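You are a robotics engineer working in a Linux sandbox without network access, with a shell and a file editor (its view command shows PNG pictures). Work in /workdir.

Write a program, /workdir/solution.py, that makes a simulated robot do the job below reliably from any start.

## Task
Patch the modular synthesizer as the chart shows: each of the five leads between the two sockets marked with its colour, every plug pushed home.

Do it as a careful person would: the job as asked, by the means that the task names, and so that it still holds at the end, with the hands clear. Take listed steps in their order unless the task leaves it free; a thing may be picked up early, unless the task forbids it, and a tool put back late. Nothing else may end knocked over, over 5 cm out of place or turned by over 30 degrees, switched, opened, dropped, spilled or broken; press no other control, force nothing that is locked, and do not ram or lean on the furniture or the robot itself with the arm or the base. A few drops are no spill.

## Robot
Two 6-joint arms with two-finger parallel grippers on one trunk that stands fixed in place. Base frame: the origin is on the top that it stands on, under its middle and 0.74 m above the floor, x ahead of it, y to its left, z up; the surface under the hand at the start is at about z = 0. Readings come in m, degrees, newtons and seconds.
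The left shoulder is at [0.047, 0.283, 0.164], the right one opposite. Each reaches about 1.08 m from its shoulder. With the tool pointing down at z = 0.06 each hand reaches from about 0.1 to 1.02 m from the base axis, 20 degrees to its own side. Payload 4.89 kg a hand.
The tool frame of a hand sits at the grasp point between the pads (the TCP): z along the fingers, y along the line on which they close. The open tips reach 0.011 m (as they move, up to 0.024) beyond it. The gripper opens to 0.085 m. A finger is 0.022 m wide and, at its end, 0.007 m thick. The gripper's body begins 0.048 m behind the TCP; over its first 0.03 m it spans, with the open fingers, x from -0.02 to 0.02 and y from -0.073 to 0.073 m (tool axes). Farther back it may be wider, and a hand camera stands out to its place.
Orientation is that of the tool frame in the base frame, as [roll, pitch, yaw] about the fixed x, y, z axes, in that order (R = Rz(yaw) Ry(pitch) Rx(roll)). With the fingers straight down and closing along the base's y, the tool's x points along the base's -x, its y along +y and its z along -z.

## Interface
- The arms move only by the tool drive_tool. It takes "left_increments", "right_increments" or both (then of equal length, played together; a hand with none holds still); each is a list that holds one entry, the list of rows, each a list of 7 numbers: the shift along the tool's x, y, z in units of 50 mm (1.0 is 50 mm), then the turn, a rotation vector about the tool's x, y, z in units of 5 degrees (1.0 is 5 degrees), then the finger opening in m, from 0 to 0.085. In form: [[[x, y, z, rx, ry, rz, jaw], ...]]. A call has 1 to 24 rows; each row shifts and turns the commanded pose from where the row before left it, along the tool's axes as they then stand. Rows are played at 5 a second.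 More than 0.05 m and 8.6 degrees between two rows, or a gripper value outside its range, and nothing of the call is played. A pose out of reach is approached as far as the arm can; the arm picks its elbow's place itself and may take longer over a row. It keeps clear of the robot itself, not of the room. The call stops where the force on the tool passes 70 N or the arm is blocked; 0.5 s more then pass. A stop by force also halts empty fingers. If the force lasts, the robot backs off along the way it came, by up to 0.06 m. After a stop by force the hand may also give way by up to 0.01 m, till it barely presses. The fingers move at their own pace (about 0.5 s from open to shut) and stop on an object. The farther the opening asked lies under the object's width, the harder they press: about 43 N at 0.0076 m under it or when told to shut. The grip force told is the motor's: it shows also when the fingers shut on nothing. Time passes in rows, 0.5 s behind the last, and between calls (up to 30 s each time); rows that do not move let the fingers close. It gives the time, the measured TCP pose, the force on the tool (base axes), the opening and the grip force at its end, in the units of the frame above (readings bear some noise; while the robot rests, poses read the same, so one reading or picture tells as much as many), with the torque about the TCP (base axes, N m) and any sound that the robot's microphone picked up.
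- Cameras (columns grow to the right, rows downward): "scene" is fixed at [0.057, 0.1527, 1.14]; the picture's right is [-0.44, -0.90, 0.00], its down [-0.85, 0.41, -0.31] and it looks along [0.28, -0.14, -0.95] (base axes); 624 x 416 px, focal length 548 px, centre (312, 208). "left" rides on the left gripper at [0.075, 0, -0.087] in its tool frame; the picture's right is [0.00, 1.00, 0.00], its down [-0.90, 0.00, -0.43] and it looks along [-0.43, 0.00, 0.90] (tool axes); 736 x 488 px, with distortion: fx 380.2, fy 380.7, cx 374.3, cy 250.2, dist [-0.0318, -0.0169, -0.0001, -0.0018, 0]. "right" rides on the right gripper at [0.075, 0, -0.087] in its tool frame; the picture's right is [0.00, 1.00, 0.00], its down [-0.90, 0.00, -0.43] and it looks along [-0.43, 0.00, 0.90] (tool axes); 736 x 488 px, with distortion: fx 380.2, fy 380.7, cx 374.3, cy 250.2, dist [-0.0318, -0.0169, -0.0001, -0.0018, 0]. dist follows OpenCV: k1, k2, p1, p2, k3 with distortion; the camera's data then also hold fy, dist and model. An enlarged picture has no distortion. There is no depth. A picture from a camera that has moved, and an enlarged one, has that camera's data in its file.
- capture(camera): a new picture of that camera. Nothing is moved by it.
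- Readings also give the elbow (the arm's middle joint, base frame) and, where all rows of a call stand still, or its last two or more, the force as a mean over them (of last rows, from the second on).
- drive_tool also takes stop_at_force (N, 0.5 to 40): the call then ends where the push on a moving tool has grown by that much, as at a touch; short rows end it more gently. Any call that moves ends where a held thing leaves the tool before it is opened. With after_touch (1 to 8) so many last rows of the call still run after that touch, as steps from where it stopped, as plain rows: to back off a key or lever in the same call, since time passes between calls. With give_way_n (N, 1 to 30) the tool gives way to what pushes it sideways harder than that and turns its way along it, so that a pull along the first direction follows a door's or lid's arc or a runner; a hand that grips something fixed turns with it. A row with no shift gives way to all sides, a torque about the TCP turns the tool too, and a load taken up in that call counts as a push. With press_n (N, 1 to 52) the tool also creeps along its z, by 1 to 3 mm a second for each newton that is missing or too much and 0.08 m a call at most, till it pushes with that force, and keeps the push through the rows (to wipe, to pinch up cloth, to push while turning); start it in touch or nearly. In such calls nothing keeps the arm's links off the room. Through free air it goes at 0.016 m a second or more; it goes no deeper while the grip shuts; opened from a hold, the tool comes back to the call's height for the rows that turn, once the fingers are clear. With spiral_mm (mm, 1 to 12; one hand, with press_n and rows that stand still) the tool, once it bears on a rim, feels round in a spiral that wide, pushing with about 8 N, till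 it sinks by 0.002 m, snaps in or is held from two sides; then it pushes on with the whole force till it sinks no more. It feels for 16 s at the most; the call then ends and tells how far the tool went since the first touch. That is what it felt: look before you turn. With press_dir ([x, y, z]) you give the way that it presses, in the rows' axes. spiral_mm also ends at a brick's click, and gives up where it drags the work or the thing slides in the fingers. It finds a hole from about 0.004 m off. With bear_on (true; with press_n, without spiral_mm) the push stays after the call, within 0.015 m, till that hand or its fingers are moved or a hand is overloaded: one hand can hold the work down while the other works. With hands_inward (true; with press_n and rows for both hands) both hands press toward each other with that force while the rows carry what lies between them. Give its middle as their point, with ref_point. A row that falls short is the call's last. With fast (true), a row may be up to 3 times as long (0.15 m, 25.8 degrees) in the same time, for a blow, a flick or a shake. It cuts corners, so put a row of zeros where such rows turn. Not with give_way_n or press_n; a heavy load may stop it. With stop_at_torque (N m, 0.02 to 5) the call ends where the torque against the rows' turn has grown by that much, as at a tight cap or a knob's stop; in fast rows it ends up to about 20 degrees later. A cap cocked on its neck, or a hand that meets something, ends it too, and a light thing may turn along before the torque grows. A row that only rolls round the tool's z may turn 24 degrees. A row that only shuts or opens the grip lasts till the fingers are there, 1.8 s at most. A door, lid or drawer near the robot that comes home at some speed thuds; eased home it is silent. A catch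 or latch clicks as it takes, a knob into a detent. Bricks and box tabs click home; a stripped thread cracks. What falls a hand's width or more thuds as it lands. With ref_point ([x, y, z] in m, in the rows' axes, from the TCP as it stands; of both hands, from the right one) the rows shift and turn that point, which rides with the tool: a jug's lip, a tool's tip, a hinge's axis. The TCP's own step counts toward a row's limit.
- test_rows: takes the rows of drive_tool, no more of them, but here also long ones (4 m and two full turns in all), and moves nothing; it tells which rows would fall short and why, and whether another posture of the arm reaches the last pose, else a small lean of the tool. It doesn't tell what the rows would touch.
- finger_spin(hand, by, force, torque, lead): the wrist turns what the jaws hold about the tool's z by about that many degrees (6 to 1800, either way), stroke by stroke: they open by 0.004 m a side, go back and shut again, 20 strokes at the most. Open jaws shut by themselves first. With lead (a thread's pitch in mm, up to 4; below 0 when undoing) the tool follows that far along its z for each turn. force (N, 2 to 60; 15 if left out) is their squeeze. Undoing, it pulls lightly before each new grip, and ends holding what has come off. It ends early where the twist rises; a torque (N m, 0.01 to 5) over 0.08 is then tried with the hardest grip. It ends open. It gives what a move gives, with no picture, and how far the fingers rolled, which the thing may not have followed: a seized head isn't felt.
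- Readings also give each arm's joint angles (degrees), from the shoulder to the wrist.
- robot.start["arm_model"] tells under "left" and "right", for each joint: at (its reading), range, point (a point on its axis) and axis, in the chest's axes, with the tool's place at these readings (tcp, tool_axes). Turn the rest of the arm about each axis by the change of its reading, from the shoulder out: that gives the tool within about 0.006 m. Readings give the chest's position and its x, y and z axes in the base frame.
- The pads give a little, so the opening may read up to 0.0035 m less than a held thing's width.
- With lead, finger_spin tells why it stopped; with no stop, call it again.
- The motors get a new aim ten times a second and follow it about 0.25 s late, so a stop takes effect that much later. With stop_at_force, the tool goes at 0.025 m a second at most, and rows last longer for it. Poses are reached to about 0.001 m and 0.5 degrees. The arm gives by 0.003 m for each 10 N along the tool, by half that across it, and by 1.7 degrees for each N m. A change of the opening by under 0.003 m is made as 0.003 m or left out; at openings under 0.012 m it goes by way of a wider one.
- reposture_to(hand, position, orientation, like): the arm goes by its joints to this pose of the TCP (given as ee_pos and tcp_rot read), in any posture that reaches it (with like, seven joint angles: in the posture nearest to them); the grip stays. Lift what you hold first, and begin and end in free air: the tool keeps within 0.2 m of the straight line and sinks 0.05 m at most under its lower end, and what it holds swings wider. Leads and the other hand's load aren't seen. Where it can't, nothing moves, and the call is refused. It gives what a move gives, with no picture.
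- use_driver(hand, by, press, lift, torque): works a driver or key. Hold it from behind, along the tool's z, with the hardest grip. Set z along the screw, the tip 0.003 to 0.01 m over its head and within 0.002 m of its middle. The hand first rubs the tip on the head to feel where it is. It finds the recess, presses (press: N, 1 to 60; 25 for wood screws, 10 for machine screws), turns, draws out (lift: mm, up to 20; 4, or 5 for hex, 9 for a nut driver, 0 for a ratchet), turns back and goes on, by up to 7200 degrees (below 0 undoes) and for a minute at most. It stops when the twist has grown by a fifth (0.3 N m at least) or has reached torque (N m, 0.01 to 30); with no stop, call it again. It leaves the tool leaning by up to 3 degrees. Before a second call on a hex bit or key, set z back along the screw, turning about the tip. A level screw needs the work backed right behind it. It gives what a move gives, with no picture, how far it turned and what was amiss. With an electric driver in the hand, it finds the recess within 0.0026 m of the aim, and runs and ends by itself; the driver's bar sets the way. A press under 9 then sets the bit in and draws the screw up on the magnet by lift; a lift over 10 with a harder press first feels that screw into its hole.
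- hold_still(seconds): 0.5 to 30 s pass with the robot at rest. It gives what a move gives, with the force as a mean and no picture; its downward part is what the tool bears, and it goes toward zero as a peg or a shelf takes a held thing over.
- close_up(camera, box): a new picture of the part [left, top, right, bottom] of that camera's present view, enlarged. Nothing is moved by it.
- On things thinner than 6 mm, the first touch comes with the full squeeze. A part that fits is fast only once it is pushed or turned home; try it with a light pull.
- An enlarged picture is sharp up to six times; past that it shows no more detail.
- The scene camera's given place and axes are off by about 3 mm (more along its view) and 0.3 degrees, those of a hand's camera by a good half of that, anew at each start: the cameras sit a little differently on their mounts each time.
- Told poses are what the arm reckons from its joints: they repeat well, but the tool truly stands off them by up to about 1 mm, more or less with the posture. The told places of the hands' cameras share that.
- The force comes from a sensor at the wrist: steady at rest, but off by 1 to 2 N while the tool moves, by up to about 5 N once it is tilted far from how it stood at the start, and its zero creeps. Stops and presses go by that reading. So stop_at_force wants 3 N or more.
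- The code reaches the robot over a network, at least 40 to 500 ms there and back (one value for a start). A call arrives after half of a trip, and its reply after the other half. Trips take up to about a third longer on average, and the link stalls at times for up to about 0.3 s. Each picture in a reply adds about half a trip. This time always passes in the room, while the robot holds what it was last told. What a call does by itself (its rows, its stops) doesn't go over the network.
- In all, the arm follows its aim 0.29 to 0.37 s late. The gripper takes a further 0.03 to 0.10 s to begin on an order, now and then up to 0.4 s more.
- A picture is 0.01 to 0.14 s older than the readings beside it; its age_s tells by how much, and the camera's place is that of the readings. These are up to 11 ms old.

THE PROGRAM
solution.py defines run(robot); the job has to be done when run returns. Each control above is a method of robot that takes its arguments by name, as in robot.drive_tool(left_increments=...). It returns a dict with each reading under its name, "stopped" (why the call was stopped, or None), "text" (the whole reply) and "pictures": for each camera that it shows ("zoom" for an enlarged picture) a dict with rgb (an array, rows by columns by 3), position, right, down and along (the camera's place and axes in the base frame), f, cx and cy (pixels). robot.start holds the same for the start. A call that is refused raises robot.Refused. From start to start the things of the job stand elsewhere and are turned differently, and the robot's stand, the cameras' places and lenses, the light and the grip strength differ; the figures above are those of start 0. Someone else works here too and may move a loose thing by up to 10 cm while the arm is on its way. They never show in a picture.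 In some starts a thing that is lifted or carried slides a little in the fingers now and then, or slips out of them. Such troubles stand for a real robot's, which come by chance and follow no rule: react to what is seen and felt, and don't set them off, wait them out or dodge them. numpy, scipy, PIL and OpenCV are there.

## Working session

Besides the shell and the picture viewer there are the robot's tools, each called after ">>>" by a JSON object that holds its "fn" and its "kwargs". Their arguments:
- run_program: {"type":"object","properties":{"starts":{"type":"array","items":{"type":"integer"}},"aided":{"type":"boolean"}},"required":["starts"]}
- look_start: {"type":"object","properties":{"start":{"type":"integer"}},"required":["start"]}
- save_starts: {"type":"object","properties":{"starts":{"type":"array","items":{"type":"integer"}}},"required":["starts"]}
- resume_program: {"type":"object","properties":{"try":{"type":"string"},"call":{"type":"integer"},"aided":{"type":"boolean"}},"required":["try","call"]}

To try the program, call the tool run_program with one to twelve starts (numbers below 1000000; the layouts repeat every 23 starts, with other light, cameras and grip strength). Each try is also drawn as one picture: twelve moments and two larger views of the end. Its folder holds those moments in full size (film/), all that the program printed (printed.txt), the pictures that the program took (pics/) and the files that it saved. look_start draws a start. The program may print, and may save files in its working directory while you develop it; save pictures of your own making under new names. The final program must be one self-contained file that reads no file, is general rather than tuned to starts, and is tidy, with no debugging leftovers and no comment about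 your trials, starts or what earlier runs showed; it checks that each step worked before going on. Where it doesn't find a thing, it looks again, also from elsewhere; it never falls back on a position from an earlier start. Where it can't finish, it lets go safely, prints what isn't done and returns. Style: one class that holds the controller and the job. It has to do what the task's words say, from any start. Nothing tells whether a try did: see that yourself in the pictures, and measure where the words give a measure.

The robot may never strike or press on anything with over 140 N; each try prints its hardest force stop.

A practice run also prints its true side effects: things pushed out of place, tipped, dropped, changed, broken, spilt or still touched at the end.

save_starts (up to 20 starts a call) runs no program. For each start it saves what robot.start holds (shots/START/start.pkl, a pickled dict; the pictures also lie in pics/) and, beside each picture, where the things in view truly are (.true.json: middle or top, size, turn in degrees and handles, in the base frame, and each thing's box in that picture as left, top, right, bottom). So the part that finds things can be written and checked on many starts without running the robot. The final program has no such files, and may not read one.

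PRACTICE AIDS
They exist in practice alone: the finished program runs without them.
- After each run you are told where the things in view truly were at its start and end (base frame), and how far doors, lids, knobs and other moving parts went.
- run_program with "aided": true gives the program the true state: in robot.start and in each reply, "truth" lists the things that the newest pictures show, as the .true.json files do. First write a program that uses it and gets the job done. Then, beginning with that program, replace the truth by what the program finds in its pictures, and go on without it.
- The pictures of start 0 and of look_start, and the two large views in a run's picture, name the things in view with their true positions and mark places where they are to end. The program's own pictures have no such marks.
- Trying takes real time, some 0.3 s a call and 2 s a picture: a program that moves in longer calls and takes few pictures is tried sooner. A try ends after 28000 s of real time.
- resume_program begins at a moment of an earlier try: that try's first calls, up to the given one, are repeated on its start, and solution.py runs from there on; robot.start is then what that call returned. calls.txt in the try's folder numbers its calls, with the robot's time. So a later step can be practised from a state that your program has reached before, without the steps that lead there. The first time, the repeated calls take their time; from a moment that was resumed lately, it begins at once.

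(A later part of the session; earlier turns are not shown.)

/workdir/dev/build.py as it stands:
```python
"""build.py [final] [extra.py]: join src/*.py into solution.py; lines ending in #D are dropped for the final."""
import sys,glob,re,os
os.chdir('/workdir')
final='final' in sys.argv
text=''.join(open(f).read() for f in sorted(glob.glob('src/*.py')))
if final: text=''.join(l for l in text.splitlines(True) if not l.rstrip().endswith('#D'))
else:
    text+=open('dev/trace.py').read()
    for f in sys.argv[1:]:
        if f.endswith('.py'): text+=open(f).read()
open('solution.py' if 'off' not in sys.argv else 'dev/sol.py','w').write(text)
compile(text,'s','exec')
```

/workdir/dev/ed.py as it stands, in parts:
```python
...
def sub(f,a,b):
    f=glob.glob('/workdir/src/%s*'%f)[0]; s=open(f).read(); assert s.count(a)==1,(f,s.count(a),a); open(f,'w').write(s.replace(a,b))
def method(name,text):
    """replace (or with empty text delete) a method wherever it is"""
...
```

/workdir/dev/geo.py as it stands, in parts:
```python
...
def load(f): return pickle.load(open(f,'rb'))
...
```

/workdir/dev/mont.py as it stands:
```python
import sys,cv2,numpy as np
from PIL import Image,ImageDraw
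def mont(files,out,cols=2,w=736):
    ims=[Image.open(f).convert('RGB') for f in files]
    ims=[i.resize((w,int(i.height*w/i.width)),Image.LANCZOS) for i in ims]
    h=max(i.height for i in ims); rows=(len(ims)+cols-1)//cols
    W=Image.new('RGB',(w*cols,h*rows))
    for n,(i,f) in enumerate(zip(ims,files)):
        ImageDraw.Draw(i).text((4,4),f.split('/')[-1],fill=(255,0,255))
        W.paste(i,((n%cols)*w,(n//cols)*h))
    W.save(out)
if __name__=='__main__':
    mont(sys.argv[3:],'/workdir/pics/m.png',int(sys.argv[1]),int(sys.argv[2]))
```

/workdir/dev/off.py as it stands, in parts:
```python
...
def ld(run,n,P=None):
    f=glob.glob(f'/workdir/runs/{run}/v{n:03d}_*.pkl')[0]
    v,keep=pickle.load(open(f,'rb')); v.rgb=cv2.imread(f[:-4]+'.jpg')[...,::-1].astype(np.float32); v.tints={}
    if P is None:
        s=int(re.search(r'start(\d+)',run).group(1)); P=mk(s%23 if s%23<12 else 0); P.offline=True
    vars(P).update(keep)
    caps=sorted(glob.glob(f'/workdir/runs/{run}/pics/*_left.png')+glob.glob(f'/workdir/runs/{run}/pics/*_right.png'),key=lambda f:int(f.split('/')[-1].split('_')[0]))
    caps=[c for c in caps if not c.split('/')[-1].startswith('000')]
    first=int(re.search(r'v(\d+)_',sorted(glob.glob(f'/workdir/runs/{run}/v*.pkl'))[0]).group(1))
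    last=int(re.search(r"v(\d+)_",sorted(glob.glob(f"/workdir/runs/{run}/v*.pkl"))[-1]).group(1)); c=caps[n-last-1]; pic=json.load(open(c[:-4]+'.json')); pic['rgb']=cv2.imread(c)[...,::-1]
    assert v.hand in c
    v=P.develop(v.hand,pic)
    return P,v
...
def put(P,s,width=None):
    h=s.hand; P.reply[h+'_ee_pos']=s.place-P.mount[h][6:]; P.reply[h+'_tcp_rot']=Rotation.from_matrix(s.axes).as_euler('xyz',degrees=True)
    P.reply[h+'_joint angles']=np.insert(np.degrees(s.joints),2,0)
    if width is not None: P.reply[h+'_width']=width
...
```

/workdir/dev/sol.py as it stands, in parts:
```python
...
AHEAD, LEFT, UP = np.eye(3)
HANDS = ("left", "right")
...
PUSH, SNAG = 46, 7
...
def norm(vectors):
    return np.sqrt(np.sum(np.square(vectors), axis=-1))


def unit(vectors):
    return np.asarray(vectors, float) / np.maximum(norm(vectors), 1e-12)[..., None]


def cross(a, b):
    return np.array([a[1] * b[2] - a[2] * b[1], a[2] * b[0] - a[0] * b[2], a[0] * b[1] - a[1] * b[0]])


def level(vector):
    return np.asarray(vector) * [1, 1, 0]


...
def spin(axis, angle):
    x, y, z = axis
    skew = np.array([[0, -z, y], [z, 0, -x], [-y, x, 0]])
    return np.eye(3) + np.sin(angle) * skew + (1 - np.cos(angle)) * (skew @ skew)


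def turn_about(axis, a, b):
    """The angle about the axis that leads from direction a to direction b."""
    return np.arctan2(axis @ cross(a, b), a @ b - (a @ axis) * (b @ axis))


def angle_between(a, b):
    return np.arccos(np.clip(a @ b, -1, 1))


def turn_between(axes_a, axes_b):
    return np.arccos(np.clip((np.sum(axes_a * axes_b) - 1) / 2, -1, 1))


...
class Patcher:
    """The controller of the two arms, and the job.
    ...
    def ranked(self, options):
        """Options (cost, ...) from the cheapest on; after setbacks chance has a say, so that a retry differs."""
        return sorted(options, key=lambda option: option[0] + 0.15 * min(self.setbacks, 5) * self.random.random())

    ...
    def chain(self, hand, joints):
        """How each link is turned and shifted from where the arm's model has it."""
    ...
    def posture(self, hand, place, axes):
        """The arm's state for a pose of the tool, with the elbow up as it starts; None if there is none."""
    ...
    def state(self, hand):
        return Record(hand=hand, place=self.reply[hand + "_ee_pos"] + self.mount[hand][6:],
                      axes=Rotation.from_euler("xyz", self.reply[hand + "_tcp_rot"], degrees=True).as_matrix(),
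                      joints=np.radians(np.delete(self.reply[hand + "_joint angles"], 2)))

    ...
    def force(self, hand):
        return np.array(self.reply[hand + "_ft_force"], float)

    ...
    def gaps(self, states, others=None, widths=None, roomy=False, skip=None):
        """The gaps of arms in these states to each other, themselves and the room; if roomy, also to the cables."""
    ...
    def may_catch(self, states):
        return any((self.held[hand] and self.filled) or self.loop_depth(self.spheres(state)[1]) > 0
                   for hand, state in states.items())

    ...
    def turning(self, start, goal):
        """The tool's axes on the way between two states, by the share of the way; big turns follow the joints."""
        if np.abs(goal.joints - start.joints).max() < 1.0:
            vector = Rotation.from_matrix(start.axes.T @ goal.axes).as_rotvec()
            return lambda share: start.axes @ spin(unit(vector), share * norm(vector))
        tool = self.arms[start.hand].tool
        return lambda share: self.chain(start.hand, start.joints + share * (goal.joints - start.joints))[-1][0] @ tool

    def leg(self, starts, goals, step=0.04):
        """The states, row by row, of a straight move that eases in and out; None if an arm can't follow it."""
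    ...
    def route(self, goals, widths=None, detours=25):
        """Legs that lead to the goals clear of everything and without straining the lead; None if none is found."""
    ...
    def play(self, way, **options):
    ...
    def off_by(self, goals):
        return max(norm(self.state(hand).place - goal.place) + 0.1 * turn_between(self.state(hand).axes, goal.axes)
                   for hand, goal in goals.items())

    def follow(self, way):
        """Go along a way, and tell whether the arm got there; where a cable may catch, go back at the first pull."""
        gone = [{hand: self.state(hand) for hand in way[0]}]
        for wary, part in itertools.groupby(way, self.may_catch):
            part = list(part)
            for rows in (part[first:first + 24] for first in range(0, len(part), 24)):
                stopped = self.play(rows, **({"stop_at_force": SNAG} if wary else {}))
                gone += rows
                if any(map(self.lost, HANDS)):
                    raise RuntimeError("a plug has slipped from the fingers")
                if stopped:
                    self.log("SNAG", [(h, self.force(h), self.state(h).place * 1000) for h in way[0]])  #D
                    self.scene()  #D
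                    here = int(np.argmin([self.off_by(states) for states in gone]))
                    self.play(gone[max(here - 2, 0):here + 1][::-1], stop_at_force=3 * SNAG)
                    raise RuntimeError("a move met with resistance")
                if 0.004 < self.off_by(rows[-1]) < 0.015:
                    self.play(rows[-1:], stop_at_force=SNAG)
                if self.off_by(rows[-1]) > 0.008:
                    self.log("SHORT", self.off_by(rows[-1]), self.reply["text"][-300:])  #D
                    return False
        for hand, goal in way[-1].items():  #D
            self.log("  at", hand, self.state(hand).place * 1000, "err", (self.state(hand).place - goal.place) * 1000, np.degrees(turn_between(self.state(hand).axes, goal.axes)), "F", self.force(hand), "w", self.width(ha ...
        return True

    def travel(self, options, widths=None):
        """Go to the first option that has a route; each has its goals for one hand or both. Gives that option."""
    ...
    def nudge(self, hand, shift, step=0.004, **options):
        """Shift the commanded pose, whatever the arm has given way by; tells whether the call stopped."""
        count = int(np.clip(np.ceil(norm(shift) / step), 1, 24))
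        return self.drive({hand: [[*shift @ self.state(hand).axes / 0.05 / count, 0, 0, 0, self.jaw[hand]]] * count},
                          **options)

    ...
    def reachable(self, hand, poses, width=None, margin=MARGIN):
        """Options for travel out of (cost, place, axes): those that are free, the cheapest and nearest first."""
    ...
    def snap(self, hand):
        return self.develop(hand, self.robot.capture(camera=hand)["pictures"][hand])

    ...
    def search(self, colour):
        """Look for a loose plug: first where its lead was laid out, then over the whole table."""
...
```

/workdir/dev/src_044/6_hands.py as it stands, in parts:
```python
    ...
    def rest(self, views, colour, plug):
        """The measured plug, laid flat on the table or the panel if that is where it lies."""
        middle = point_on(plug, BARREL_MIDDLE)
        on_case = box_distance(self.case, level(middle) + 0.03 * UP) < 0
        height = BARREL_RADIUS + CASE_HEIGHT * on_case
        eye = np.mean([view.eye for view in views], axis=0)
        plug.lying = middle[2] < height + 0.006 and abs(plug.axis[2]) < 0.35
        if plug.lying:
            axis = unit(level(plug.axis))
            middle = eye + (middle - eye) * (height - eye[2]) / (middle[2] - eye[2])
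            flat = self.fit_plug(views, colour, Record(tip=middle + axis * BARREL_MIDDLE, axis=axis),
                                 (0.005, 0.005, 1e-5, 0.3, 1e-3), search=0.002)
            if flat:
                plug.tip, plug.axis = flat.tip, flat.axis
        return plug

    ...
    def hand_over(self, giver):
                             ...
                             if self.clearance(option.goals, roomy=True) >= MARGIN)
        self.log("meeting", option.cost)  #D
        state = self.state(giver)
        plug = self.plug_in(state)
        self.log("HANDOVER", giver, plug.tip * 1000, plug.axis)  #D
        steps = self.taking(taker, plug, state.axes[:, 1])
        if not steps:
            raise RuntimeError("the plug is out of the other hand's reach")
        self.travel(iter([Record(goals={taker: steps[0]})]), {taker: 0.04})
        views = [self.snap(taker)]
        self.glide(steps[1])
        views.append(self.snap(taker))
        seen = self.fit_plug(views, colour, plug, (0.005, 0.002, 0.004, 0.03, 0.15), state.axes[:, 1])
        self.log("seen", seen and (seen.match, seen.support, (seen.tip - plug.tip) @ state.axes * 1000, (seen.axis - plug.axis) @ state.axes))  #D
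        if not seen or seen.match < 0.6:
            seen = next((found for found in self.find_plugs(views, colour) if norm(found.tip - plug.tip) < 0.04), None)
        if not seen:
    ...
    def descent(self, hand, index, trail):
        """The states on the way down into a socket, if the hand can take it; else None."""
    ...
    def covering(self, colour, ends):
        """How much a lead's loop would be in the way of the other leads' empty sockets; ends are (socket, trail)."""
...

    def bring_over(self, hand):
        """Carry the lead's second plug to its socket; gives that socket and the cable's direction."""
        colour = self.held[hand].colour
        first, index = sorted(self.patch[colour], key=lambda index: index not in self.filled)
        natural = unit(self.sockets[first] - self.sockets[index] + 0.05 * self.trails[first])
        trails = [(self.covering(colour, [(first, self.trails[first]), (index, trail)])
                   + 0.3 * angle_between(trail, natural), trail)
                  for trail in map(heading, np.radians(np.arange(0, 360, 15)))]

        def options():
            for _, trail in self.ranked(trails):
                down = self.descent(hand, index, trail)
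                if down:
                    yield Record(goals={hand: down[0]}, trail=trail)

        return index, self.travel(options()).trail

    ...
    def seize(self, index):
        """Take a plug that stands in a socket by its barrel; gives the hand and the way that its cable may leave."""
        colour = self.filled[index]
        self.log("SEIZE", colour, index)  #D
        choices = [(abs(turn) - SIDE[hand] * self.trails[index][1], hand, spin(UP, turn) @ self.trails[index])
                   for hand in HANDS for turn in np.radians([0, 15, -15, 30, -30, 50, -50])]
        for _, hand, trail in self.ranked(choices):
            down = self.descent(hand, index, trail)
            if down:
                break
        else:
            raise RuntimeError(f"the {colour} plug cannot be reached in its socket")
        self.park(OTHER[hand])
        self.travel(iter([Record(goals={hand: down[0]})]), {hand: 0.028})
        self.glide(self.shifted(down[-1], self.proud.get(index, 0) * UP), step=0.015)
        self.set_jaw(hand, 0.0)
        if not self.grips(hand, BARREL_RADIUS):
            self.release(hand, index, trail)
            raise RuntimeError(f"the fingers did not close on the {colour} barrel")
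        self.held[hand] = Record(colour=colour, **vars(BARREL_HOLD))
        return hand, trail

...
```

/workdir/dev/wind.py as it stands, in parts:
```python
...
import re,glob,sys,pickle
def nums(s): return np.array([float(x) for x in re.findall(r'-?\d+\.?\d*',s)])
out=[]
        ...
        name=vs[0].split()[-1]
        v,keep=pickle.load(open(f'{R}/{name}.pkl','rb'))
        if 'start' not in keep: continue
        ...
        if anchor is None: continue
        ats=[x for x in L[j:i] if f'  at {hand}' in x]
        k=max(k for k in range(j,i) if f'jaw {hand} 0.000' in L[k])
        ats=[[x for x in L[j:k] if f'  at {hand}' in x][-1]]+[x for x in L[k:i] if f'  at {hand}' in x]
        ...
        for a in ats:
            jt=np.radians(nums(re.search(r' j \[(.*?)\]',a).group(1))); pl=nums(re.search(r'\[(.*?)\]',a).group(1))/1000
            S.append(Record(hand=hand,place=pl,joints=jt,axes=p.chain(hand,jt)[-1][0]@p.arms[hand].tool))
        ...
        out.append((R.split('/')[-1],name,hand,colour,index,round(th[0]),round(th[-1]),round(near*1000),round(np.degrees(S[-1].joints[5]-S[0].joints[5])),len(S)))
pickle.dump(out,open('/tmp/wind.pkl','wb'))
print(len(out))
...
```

View /workdir/pics/m.png

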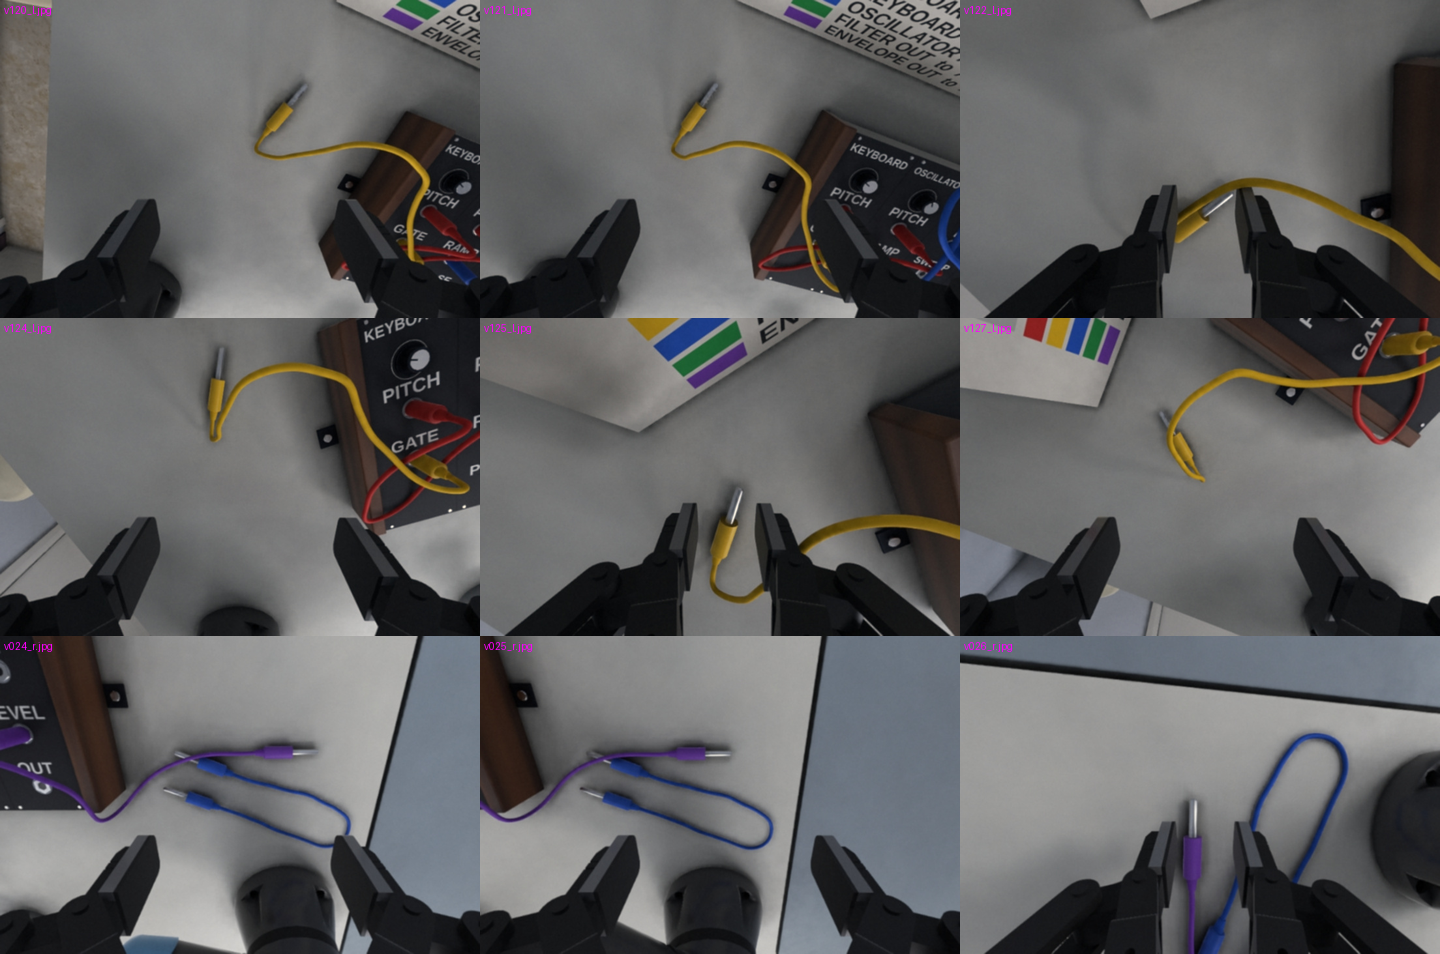

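```bash
cd /workdir; cat > /tmp/x1.txt <<'EOF'
h='left'
def rd(t):
    s=p.state(h); p.log(t,s.place*1000,'F',p.force(h),'M',np.array(p.reply[h+'_moment'])*100,'Mtool',np.array(p.reply[h+'_moment'])@s.axes*100)
p.nudge(h,0*UP); rd('rest')
p.nudge(h,0.15*UP,stop_at_force=3.5); rd('pulled'); p.nudge(h,0*UP); rd('pulled'); p.scene()
p.nudge(h,0.15*UP,stop_at_force=3.5); rd('pulled'); p.nudge(h,0*UP); rd('pulled')
p.nudge(h,-0.025*UP); rd('slack')
c=p.state(h)
palm=c.place-0.08*c.axes[:,2]
for ang in (0.5,0.8):
    axes=c.axes@spin(AHEAD,ang)
    t=p.posture(h,palm+0.08*axes[:,2],axes)
    p.log('clear',p.gaps({h:t}))
    way=p.leg({h:p.state(h)},{h:t})
    p.play(way,stop_at_force=10); rd('tipped'); p.snap(h); p.scene()
    st=p.nudge(h,0.15*UP,stop_at_force=3.5); rd('up'); p.snap(h); p.scene()
    if not st: break
    p.play(p.leg({h:p.state(h)},{h:t}))
EOF
python3 dev/build.py off; dev/py dev/resume.py 044_start122 30 "$(cat /tmp/x1.txt)"
```

```text
155 334.0 s capture
```

>>> {"fn": "resume_program", "kwargs": {"try": "runs/044_start122", "call": 155}}

```text
start 122: the program ran to its end; ended at 359 s after 21 calls; force stops 0; side effects: patch purple is still touched; picture: runs/045_start122/film.png
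truly, at the start (base frame, m): red patch lead middle [0.189, 0.272, 0.003]; red patch plug middle [0.154, 0.147, 0.007], turned 28.0 degrees; red patch plug middle [0.202, 0.143, 0.007], turned 163.0 degrees; yellow patch lead middle [0.353, 0.39, 0.003]; yellow patch plug middle [0.33, 0.262, 0.007], turned 20.0 degrees; yellow patch plug middle [0.378, 0.263, 0.007], turned 173.0 degrees; blue patch lead middle [0.223, -0.383, 0.003]; blue patch plug middle [0.132, -0.291, 0.007], turned 24.0 degrees; blue patch plug middle [0.172, -0.264, 0.007], turned -128.0 degrees; green patch lead middle [0.518, 0.351, 0.003]; green patch plug middle [0.456, 0.237, 0.007], turned 111.0 degrees; green patch plug middle [0.501, 0.222, 0.007], turned 128.0 degrees; purple patch lead middle [0.48, -0.38, 0.003]; purple patch plug middle [0.519, -0.256, 0.007], turned -51.0 degrees; purple patch plug middle [0.562, -0.279, 0.007], turned -45.0 degrees; patch chart middle [0.64, 0.059, 0.133], turned -90.0 degrees
truly, at the end (base frame, m): red patch lead middle [0.189, 0.272, 0.003]; red patch plug middle [0.154, 0.147, 0.007], turned 28.0 degrees; red patch plug middle [0.202, 0.143, 0.007], turned 163.0 degrees; yellow patch lead middle [0.353, 0.39, 0.003]; yellow patch plug middle [0.33, 0.262, 0.007], turned 20.0 degrees; yellow patch plug middle [0.378, 0.263, 0.007], turned 173.0 degrees; blue patch lead middle [0.223, -0.383, 0.003]; blue patch plug middle [0.132, -0.291, 0.007], turned 24.0 degrees; blue patch plug middle [0.172, -0.264, 0.007], turned -128.0 degrees; green patch lead middle [0.518, 0.351, 0.003]; green patch plug middle [0.456, 0.237, 0.007], turned 111.0 degrees; green patch plug middle [0.501, 0.222, 0.007], turned 128.0 degrees; purple patch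 lead middle [0.333, -0.092, 0.155]; purple patch plug middle [0.337, -0.163, 0.066], turned 85.0 degrees; purple patch plug middle [0.337, -0.089, 0.066], turned 7.0 degrees; patch chart middle [0.64, 0.059, 0.133], turned -90.0 degrees
{1: 'purple', 3: 'purple'}
```

```bash
cd /workdir; R=runs/045_start122; grep -v STOP $R/log.txt | cut -c1-200; python3 dev/mont.py 4 368 $R/v03[1-4]_l.jpg $(ls $R/s0*.jpg | tail -4)
```

```text
 335.3 rest [336.23 -84.49 131.17] F [-0.7  0.2 -0.5] M [-4. -3.  1.] Mtool [-3.17 -3.99 -0.03]
 337.6 pulled [336.63 -84.89 156.87] F [-1.3 -0.2 -1.4] M [ -4. -10.   4.] Mtool [-10.76  -3.98  -0.7 ]
 338.7 pulled [336.63 -84.89 156.77] F [-1.3 -0.1 -1.1] M [ -5. -11.   4.] Mtool [-11.71  -4.98  -0.39]
 340.8 pulled [336.13 -85.19 162.47] F [ 0.  -0.1 -1.3] M [-4.  8. -1.] Mtool [ 7.91 -4.01 -1.57]
 341.9 pulled [336.03 -85.09 162.27] F [ 0.1  0.  -1.1] M [-7.  8. -1.] Mtool [ 7.9  -7.01 -1.58]
 344.3 slack [336.63 -85.39 137.17] F [0.  0.3 0.5] M [-5.  4.  1.] Mtool [ 3.48 -5.   -2.22]
 344.3 clear [0.15 0.12 0.02]
 346.4 tipped [320.73 -83.29 142.17] F [-1.   0.3  3.6] M [ -4. -20.   9.] Mtool [-21.82  -4.38  -1.22]
 346.4 snap v031_l
 348.9 up [320.93 -83.69 145.37] F [0.  0.6 1.6] M [-8. -7.  7.] Mtool [-8.84 -8.85 -2.36]
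 348.9 snap v032_l
 351.7 clear [0.15 0.12 0.03]
 353.4 tipped [303.83 -80.49 147.17] F [11.1  0.6 -4.2] M [ -8. -36.  21.] Mtool [-40.81 -11.04  -3.72]
 353.4 snap v033_l
 355.8 up [305.43 -79.89 148.37] F [ 7.1  0.3 -3.4] M [ -8. -23.  16.] Mtool [-26.91 -10.71  -3.17]
 355.8 snap v034_l
```

View /workdir/pics/m.png

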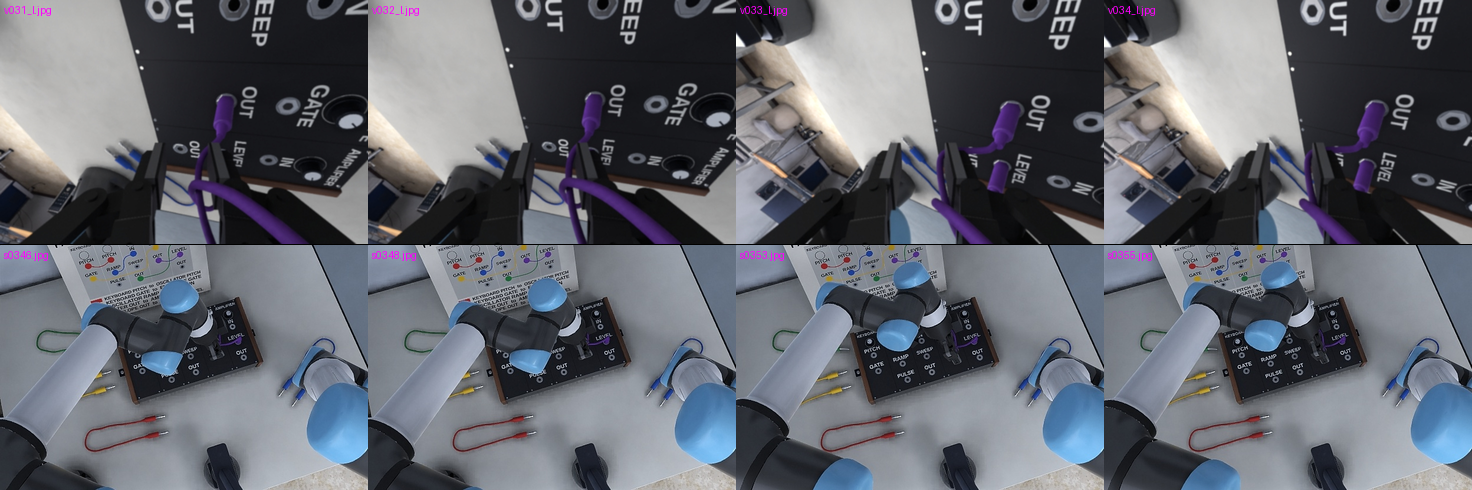

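```bash
cd /workdir; cat > /tmp/x1.txt <<'EOF'
h='left'
def rd(t):
    s=p.state(h); p.log(t,s.place*1000,np.degrees(s.joints).round(),'F',p.force(h),'M',np.array(p.reply[h+'_moment'])*100)
p.nudge(h,0.15*UP,stop_at_force=3.5); rd('pulled')
p.nudge(h,-0.02*UP); rd('slack')
c=p.state(h)
for ang in (0.8,1.6,2.4,3.2):
    t=p.posture(h,c.place,spin(UP,-ang)@c.axes)
    p.log('clear',p.gaps({h:t}),np.degrees(t.joints))
    way=p.leg({h:p.state(h)},{h:t})
    p.play(way,stop_at_force=7); rd('turned'); p.snap(h)
    st=p.nudge(h,0.15*UP,stop_at_force=4); rd('up'); p.snap(h)
    if not st: break
    p.nudge(h,c.place-p.state(h).place)
EOF
dev/py dev/resume.py 044_start122 30 "$(cat /tmp/x1.txt)"
```

```text
155 334.0 s capture
```

>>> {"fn": "resume_program", "kwargs": {"try": "runs/044_start122", "call": 155}}

```text
start 122: the program ran to its end; ended at 353 s after 12 calls; force stops 0; side effects: patch purple is still touched; picture: runs/046_start122/film.png
truly, at the start (base frame, m): red patch lead middle [0.189, 0.272, 0.003]; red patch plug middle [0.154, 0.147, 0.007], turned 28.0 degrees; red patch plug middle [0.202, 0.143, 0.007], turned 163.0 degrees; yellow patch lead middle [0.353, 0.39, 0.003]; yellow patch plug middle [0.33, 0.262, 0.007], turned 20.0 degrees; yellow patch plug middle [0.378, 0.263, 0.007], turned 173.0 degrees; blue patch lead middle [0.223, -0.383, 0.003]; blue patch plug middle [0.132, -0.291, 0.007], turned 24.0 degrees; blue patch plug middle [0.172, -0.264, 0.007], turned -128.0 degrees; green patch lead middle [0.518, 0.351, 0.003]; green patch plug middle [0.456, 0.237, 0.007], turned 111.0 degrees; green patch plug middle [0.501, 0.222, 0.007], turned 128.0 degrees; purple patch lead middle [0.48, -0.38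, 0.003]; purple patch plug middle [0.519, -0.256, 0.007], turned -51.0 degrees; purple patch plug middle [0.562, -0.279, 0.007], turned -45.0 degrees; patch chart middle [0.64, 0.059, 0.133], turned -90.0 degrees
truly, at the end (base frame, m): red patch lead middle [0.189, 0.272, 0.003]; red patch plug middle [0.154, 0.147, 0.007], turned 28.0 degrees; red patch plug middle [0.202, 0.143, 0.007], turned 163.0 degrees; yellow patch plug middle [0.33, 0.262, 0.007], turned 20.0 degrees; yellow patch plug middle [0.378, 0.263, 0.007], turned 173.0 degrees; blue patch lead middle [0.223, -0.383, 0.003]; blue patch plug middle [0.132, -0.291, 0.007], turned 24.0 degrees; blue patch plug middle [0.172, -0.264, 0.007], turned -128.0 degrees; green patch lead middle [0.518, 0.351, 0.003]; purple patch lead middle [0.341, -0.113, 0.164]; purple patch plug middle [0.337, -0.163, 0.066], turned 85.0 degrees; purple patch plug middle [0.337, -0.089, 0.066], turned 6.0 degrees; patch chart middle [0.64, 0.059, 0.133], turned -90.0 degrees
AttributeError("'NoneType' object has no attribute 'hand'")
{1: 'purple', 3: 'purple'}
```

```bash
cd /workdir; R=runs/046_start122; grep -v STOP $R/log.txt | cut -c1-200 | head -14; python3 dev/mont.py 4 368 $R/v03[1-4]_l.jpg
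```

```text
 336.5 pulled [336.73 -84.89 157.17] [ 42.   9. 114. 136.  77. -46.] F [-0.1 -0.4 -0.3] M [4. 5. 1.]
 338.5 slack [336.73 -85.19 137.27] [ 42.  11. 116. 140.  77. -46.] F [ 0.   0.6 -0.1] M [-11.   4.   1.]
 338.5 clear [0.17 0.11 0.01] [ 39.97  14.84 106.66 119.85  71.87 -96.18]
 341.3 turned [336.33 -85.59 137.07] [ 40.  15. 107. 120.  72. -96.] F [-0.1 -0.4 -0.2] M [3. 3. 1.]
 341.3 snap v031_l
 343.9 up [336.33 -85.39 154.87] [ 40.  14. 105. 117.  72. -96.] F [-0.2  0.2 -2.2] M [-7.  3.  4.]
 343.9 snap v032_l
 346.4 clear [0.15 0.1  0.  ] [  42.61   20.9    94.82  101.94   77.98 -140.57]
 349.1 turned [337.33 -85.09 137.07] [  42.   21.   95.  102.   78. -141.] F [ 0.2 -0.3 -1.2] M [-3.  2.  5.]
 349.1 snap v033_l
 351.2 up [337.33 -84.89 146.67] [  42.   20.   94.  101.   78. -141.] F [-0.3  0.2 -1. ] M [-10.  -3.   8.]
 351.2 snap v034_l
 353.2 Traceback (most recent call last):  File "solution.py", line 1865, in run    p.log('clear',p.gaps({h:t}),np.degrees(t.joints))                  ~~~~~~^^^^^^^  File "solution.py", line 328, in g
AttributeError: 'NoneType' object has no attribute 'hand'
```

View /workdir/pics/m.png

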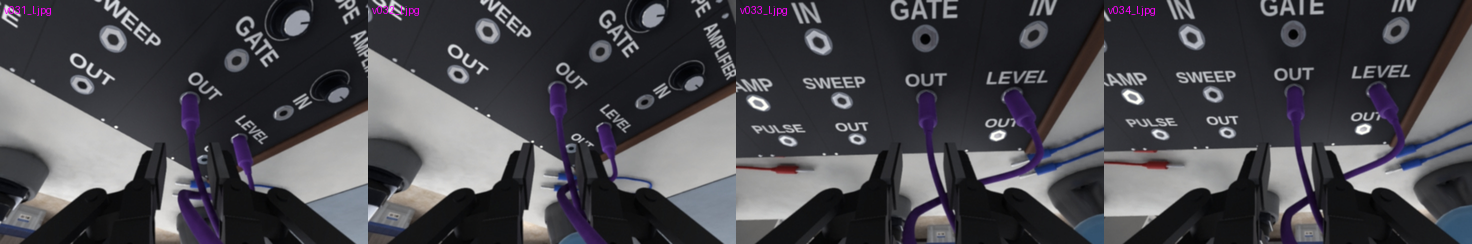

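```bash
cd /workdir; sed -i 's/spin(UP,-ang)/spin(UP,ang)/' /tmp/x1.txt; dev/py dev/resume.py 044_start122 30 "$(cat /tmp/x1.txt)"
```

```text
155 334.0 s capture
```

>>> {"fn": "resume_program", "kwargs": {"try": "runs/044_start122", "call": 155}}

```text
start 122: the program ran to its end; ended at 367 s after 22 calls; force stops 0; side effects: patch purple is still touched; picture: runs/047_start122/film.png
truly, at the start (base frame, m): red patch lead middle [0.189, 0.272, 0.003]; red patch plug middle [0.154, 0.147, 0.007], turned 28.0 degrees; red patch plug middle [0.202, 0.143, 0.007], turned 163.0 degrees; yellow patch lead middle [0.353, 0.39, 0.003]; yellow patch plug middle [0.33, 0.262, 0.007], turned 20.0 degrees; yellow patch plug middle [0.378, 0.263, 0.007], turned 173.0 degrees; blue patch lead middle [0.223, -0.383, 0.003]; blue patch plug middle [0.132, -0.291, 0.007], turned 24.0 degrees; blue patch plug middle [0.172, -0.264, 0.007], turned -128.0 degrees; green patch lead middle [0.518, 0.351, 0.003]; green patch plug middle [0.456, 0.237, 0.007], turned 111.0 degrees; green patch plug middle [0.501, 0.222, 0.007], turned 128.0 degrees; purple patch lead middle [0.48, -0.38, 0.003]; purple patch plug middle [0.519, -0.256, 0.007], turned -51.0 degrees; purple patch plug middle [0.562, -0.279, 0.007], turned -45.0 degrees; patch chart middle [0.64, 0.059, 0.133], turned -90.0 degrees
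truly, at the end (base frame, m): red patch lead middle [0.189, 0.272, 0.003]; red patch plug middle [0.154, 0.147, 0.007], turned 28.0 degrees; red patch plug middle [0.202, 0.143, 0.007], turned 163.0 degrees; yellow patch lead middle [0.353, 0.39, 0.003]; blue patch lead middle [0.223, -0.383, 0.003]; blue patch plug middle [0.132, -0.291, 0.007], turned 24.0 degrees; blue patch plug middle [0.172, -0.264, 0.007], turned -128.0 degrees; green patch lead middle [0.518, 0.351, 0.003]; green patch plug middle [0.456, 0.237, 0.007], turned 111.0 degrees; green patch plug middle [0.501, 0.222, 0.007], turned 128.0 degrees; purple patch lead middle [0.325, -0.094, 0.16]; purple patch plug middle [0.337, -0.163, 0.066], turned 85.0 degrees; purple patch plug middle [0.337, -0.089, 0.066], turned 6.0 degrees; patch chart middle [0.64, 0.059, 0.133], turned -90.0 degrees
{1: 'purple', 3: 'purple'}
```

```bash
cd /workdir; R=runs/047_start122; grep -v STOP $R/log.txt | grep -v snap | cut -c1-200 | head -16; python3 dev/mont.py 4 368 $R/v03[1-8]_l.jpg
```

```text
 336.5 pulled [336.73 -84.89 157.17] [ 42.   9. 114. 136.  77. -46.] F [-0.1 -0.4 -0.3] M [4. 5. 1.]
 338.5 slack [336.73 -85.19 137.27] [ 42.  11. 116. 140.  77. -46.] F [ 0.   0.6 -0.1] M [-11.   4.   1.]
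 338.5 clear [0.13 0.09 0.01] [ 48.53  11.52 117.05 146.71  91.63   4.05]
 341.3 turned [336.53 -85.19 137.17] [ 48.  12. 117. 146.  91.   4.] F [-0.3  0.1  0.6] M [ 3.  4. -2.]
 344.0 up [336.13 -85.69 158.37] [ 48.  10. 115. 143.  91.   4.] F [0.2 0.4 0. ] M [-9. 10. -5.]
 346.6 clear [0.11 0.08 0.  ] [ 54.22  15.09 109.93 135.24 105.14  54.48]
 349.5 turned [336.53 -85.89 137.37] [ 54.  15. 110. 135. 105.  55.] F [ 0.  -0.7  0.3] M [-2. 11. -5.]
 351.8 up [336.93 -86.09 152.17] [ 54.  14. 108. 133. 105.  54.] F [ 0.1 -2.9 -0.9] M [ 8. 18. -6.]
 354.3 clear [0.07 0.06 0.  ] [ 55.25  20.2   98.45 114.23 107.67 103.4 ]
 356.9 turned [334.43 -87.49 136.77] [ 56.  19. 101. 119. 108.  94.] F [-1.2 -4.2 -0.7] M [ -1.  14. -14.]
 358.9 up [334.73 -88.29 141.67] [ 56.  19. 100. 118. 108.  94.] F [-1.1 -4.4 -2.3] M [ -6.  19. -16.]
 360.9 clear [0.1  0.07 0.01] [ 52.08  24.44  89.23  98.37  99.98 146.72]
 362.9 turned [334.13 -88.59 136.67] [ 55.  21.  97. 111. 106. 110.] F [-1.6 -7.4  0.5] M [ -2.  26. -19.]
 364.9 up [333.93 -89.69 138.97] [ 55.  21.  96. 111. 106. 110.] F [-2.5 -7.4 -2.4] M [  0.  12. -21.]
```

View /workdir/pics/m.png

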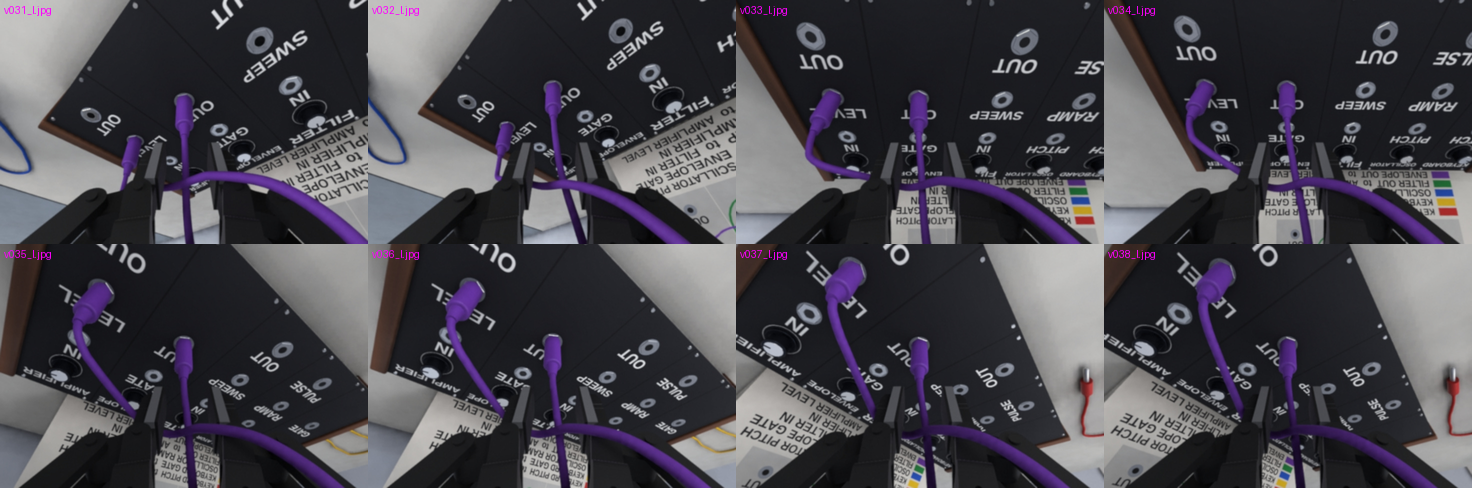

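```bash
cd /workdir; cat > /tmp/t2.py <<'EOF'
from ed import *
method('bring_over','''
    def swing_round(self, hand, goal):
        """Pass the lead's fast end in an arc, with the cable's side of the hand towards it, so that it doesn't wind."""
        start, anchor = self.state(hand), self.anchor(self.held[hand].colour)
        stages = int(abs(goal.joints[5] - start.joints[5]) / 2) + 1
        for axes in map(self.turning(start, goal), np.arange(1, stages) / stages):
            outward = unit(cross(UP, axes[:, 1]))
            poses = [(5 * abs(rise - 0.2) - 10 * out, anchor + out * outward + rise * UP, axes)
                     for out in (0.11, 0.08, 0.05, 0.02) for rise in (0.2, 0.24, 0.16)]
            option = next((option for option in self.reachable(hand, poses) if self.route(option.goals)), None)
            self.log("SWING", option and (option.goals[hand].place - anchor) * 1000)  #D
            if option:
                self.travel([option])

    def bring_over(self, hand):
        """Carry the lead's second plug to its socket; gives that socket and the cable's direction."""
        colour = self.held[hand].colour
        first, index = sorted(self.patch[colour], key=lambda index: index not in self.filled)
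        natural = unit(self.sockets[first] - self.sockets[index] + 0.05 * self.trails[first])
        options = []
        for trail in map(heading, np.radians(np.arange(0, 360, 15))):
            down = self.descent(hand, index, trail)
            if down:
                cost = self.covering(colour, [(first, self.trails[first]), (index, trail)])
                cost += 0.3 * angle_between(trail, natural)
                cost += max(abs(down[0].joints[5] - self.state(hand).joints[5]) - 4, 0)
                options.append((cost, Record(goals={hand: down[0]}, trail=trail)))
        options = [option for _, option in self.ranked(options)]
        if options:
            self.swing_round(hand, options[0].goals[hand])
        return index, self.travel(options).trail
''')
sub('6','self.travel(iter([Record(goals={taker: steps[0]})]), {taker: 0.04})','self.travel([Record(goals={taker: steps[0]})], {taker: 0.04})')
sub('6','self.travel(iter([Record(goals={hand: down[0]})]), {hand: 0.028})','self.travel([Record(goals={hand: down[0]})], {hand: 0.028})')
sub('6','plug.lying = middle[2] < height + 0.006 and abs(plug.axis[2]) < 0.35','plug.lying = middle[2] < height + 0.006 and abs(plug.axis[2]) < (0.6 if middle[2] < height + 0.003 else 0.35)')
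sub('3','''    def follow(self, way):
        """Go along a way, and tell whether the arm got there; where a cable may catch, go back at the first pull."""
        gone = [{hand: self.state(hand) for hand in way[0]}]
        for wary, part in itertools.groupby(way, self.may_catch):
            part = list(part)
            for rows in (part[first:first + 24] for first in range(0, len(part), 24)):
                stopped = self.play(rows, **({"stop_at_force": SNAG} if wary else {}))
                gone += rows
                if any(map(self.lost, HANDS)):
                    raise RuntimeError("a plug has slipped from the fingers")
                if stopped:
                    self.log("SNAG", [(h, self.force(h), self.state(h).place * 1000) for h in way[0]])  #D
                    self.scene()  #D
                    here = int(np.argmin([self.off_by(states) for states in gone]))
                    self.play(gone[max(here - 2, 0):here + 1][::-1], stop_at_force=3 * SNAG)
                    raise RuntimeError("a move met with resistance")
                if 0.004 < self.off_by(rows[-1]) < 0.015:
                    self.play(rows[-1:], stop_at_force=SNAG)
                if self.off_by(rows[-1]) > 0.008:
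                    self.log("SHORT", self.off_by(rows[-1]), self.reply["text"][-300:])  #D
                    return False
''','''    def calls(self, way):
        """A way cut into calls (wary, rows). A wary one turns little, as turning shifts the force reading."""
        calls = []
        for states in way:
            wary = self.may_catch(states)
            was_wary, rows = calls[-1] if calls else (None, [])
            if (wary != was_wary or len(rows) == 24
                    or wary and any(turn_between(rows[0][hand].axes, states[hand].axes) > 0.45 for hand in states)):
                calls.append((wary, []))
            calls[-1][1].append(states)
        return calls

    def follow(self, way):
        """Go along a way, and tell whether the arm got there; where a cable may catch, go back at the first pull."""
        gone = [{hand: self.state(hand) for hand in way[0]}]
        for wary, rows in self.calls(way):
            stopped = self.play(rows, **({"stop_at_force": SNAG} if wary else {}))
            gone += rows
            if any(map(self.lost, HANDS)):
                raise RuntimeError("a plug has slipped from the fingers")
            if stopped:
                self.log("SNAG", [(h, self.force(h), self.state(h).place * 1000) for h in way[0]])  #D
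                self.scene()  #D
                here = int(np.argmin([self.off_by(states) for states in gone]))
                self.play(gone[max(here - 2, 0):here + 1][::-1], stop_at_force=3 * SNAG)
                raise RuntimeError("a move met with resistance")
            if 0.004 < self.off_by(rows[-1]) < 0.015:
                self.play(rows[-1:], stop_at_force=SNAG)
            if self.off_by(rows[-1]) > 0.008:
                self.log("SHORT", self.off_by(rows[-1]), self.reply["text"][-300:])  #D
                return False
''')
EOF
dev/py /tmp/t2.py; python3 dev/build.py off; awk '$2>260 && $2<290' runs/044_start122/calls.txt | head; grep -n "def swing_round" -B3 src/6_hands.py
```

```text
118 261.3 s drive_tool
119 262.6 s drive_tool
120 264.8 s drive_tool
121 270.9 s drive_tool
122 272.5 s drive_tool
123 285.3 s drive_tool
124 287.3 s drive_tool
324-            self.glide(state)
325-        return option.index, option.trail
326-
327:    def swing_round(self, hand, goal):
```

```bash
cd /workdir; cat > dev/wind2.py <<'EOF'
from off import *
import re,glob,sys,pickle,collections
def nums(s): return np.array([float(x) for x in re.findall(r'-?\d+\.?\d*',s)])
W=pickle.load(open('/tmp/wind.pkl','rb'))
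seen=collections.Counter()
for o in W:
    R='/workdir/runs/'+o[0]; name,hand,colour,index=o[1:5]
    key=(colour,hand,round(o[6]/20),round(o[7]/15))
    seen[key]+=1
    if seen[key]>1: continue
    L=open(R+'/log.txt').read().splitlines()
    i=next(k for k,l in enumerate(L) if 'snap '+name in l)
    k=max(k for k in range(i) if f'jaw {hand} 0.000' in L[k])
    a=[x for x in L[:k] if f'  at {hand}' in x][-1]
    v,keep=pickle.load(open(f'{R}/{name}.pkl','rb'))
    p=Patcher(Record(start=keep['start'])); vars(p).update(keep); p.log=lambda *a:None
    jt=np.radians(nums(re.search(r' j \[(.*?)\]',a).group(1))); pl=nums(re.search(r'\[(.*?)\]',a).group(1))/1000
    put(p,p.posture(hand,pl,p.chain(hand,jt)[-1][0]@p.arms[hand].tool))
    path=[p.state(hand)]; stops=[]
    def follow(way):
        path.extend(s[hand] for s in way); put(p,way[-1][hand]); stops.append(way[-1][hand].place); return True
    p.follow=follow; t=time.time()
    try: idx,trail=p.bring_over(hand)
    except RuntimeError as e: print(o,e); continue
    an=p.anchor(colour)
    th=np.degrees(np.unwrap([turn_about(UP,unit(cross(s.axes[:,1],UP)),unit(level(an-s.place))) for s in path]))
    print(o[0],colour,hand,'old',o[6],o[8],'| new',round(th.min()),round(th.max()),'end',round(th[-1]),'dj',round(np.degrees(path[-1].joints[5]-path[0].joints[5])),'span',round(min(norm(s.place-an) for s in path[:-6])*1000),'same trail',trail@p.trails[index]>.99,[tuple(int(x) for x in (s-an)*1000) for s in stops[:-1]],'%.1fs'%(time.time()-t))
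EOF
dev/py dev/wind2.py
```

```text
030_start69 purple left old 360 -197 | new 0 13 end 0 dj -196 span 165 same trail True [(-109, 0, 199)] 0.4s
030_start69 red right old 0 -2 | new -3 1 end 0 dj -2 span 220 same trail True [] 0.2s
030_start69 blue right old -328 -209 | new -15 35 end 33 dj -209 span 181 same trail True [(11, 238, 129), (-109, 1, 199), (49, -76, 161)] 0.4s
030_start69 yellow left old -17 -184 | new -28 10 end -17 dj -184 span 225 same trail True [(13, -209, 130), (-105, -30, 239), (-105, -30, 199), (-105, -30, 239), (-51, 223, 161)] 0.4s
030_start69 green left old 3 -164 | new -6 12 end 4 dj -164 span 202 same trail True [(-105, -30, 199), (-101, 149, 211)] 0.4s
030_start70 green left old 19 -184 | new 0 19 end 19 dj -184 span 197 same trail True [(-108, -18, 200), (-108, -18, 240), (-100, 151, 162)] 0.4s
030_start70 red right old -360 -199 | new -15 0 end 0 dj -200 span 164 same trail True [(-109, 0, 200)] 0.4s
030_start70 yellow left old 57 -264 | new -18 11 end -2 dj -202 span 221 same trail False [(13, -206, 132), (-108, -15, 240), (-108, -15, 200), (-108, -15, 240), (-50, 225, 161)] 0.4s
030_start70 blue right old -342 -223 | new -22 21 end 18 dj -222 span 182 same trail True [(13, 242, 133), (-108, -15, 200), (50, -76, 161)] 0.5s
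030_start71 purple left old 0 0 | new -1 3 end 0 dj -1 span 201 same trail True [] 0.2s
030_start71 red right old -345 -183 | new -12 14 end 14 dj -184 span 165 same trail True [(-108, 17, 200)] 0.4s
030_start71 yellow right old -362 -236 | new -9 11 end -2 dj -236 span 202 same trail True [(-96, 53, 200), (-82, -72, 200), (-82, -72, 240), (50, -225, 161)] 0.5s
030_start72 red right old -31 -36 | new -29 9 end -29 dj -35 span 191 same trail True [] 0.2s
030_start72 yellow left old -47 -149 | new -52 7 end -47 dj -150 span 227 same trail True [(13, -208, 130), (-92, -59, 240), (-92, -59, 200), (-92, -59, 240), (-52, 222, 161)] 0.4s
030_start73 yellow right old -302 -168 | new -15 71 end 57 dj -169 span 194 same trail True [(-73, 32, 200), (-73, 32, 240), (47, -223, 161)] 0.4s
030_start74 purple left old 361 -194 | new 0 112 end 0 dj -194 span 165 same trail True [(25, -50, 206), (-109, 0, 200)] 0.6s
030_start74 yellow left old 43 -251 | new -9 13 end 13 dj -219 span 210 same trail False [(13, -207, 132), (-109, 0, 240), (-109, 0, 200)] 0.4s
030_start74 blue right old -371 -251 | new -10 4 end 4 dj -236 span 187 same trail False [(-101, 41, 200), (-68, -86, 200), (51, -76, 161)] 0.5s
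030_start74 red right old -375 -213 | new -19 0 end -14 dj -214 span 185 same trail True [(-108, -15, 200), (1, -77, 211)] 0.4s
030_start75 green left old 18 -185 | new -9 19 end 19 dj -185 span 204 same trail True [(-108, -16, 200), (-108, -16, 240), (-100, 150, 161)] 0.4s
030_start75 yellow left old -2 -203 | new -17 11 end -2 dj -202 span 221 same trail True [(13, -208, 131), (-108, -15, 240), (-108, -15, 200), (-108, -15, 240), (-50, 224, 162)] 0.4s
030_start75 yellow right old -2 43 | new -17 7 end -17 dj 28 span 244 same trail False [(-109, 143, 203), (-51, 224, 161)] 0.2s
030_start76 yellow left old -2 -204 | new -28 2 end -17 dj -187 span 226 same trail False [(-36, -207, 180), (-105, -29, 200), (-105, -29, 240), (-51, 225, 161)] 0.4s
030_start79 yellow right old -361 -233 | new -32 13 end -2 dj -233 span 186 same trail True [(-43, 24, 200), (-82, -72, 200), (-82, -72, 240), (51, -224, 161)] 0.5s
038_start102 blue right old -327 -201 | new -9 35 end 33 dj -202 span 181 same trail True [(-109, 1, 200), (49, -77, 161)] 0.4s
038_start94 green left old 334 -309 | new 1 4 end 4 dj 25 span 244 same trail False [(12, -182, 201), (101, -150, 212)] 0.2s
038_start94 red right old 15 -186 | new -10 15 end 15 dj -186 span 165 same trail True [(-108, 15, 199)] 0.4s
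044_start120 yellow right old -303 -166 | new -33 78 end 57 dj -166 span 184 same trail True [(-45, 20, 200), (-45, 20, 290), (47, -223, 161)] 0.4s
044_start120 blue right old -342 -217 | new -11 21 end 18 dj -216 span 182 same trail True [(-108, -15, 200), (50, -77, 161)] 0.4s
044_start74 yellow right old -288 -149 | new -29 90 end 72 dj -149 span 206 same trail True [(-42, 26, 240), (-42, 26, 200), (-42, 26, 290), (46, -224, 161)] 0.4s
```

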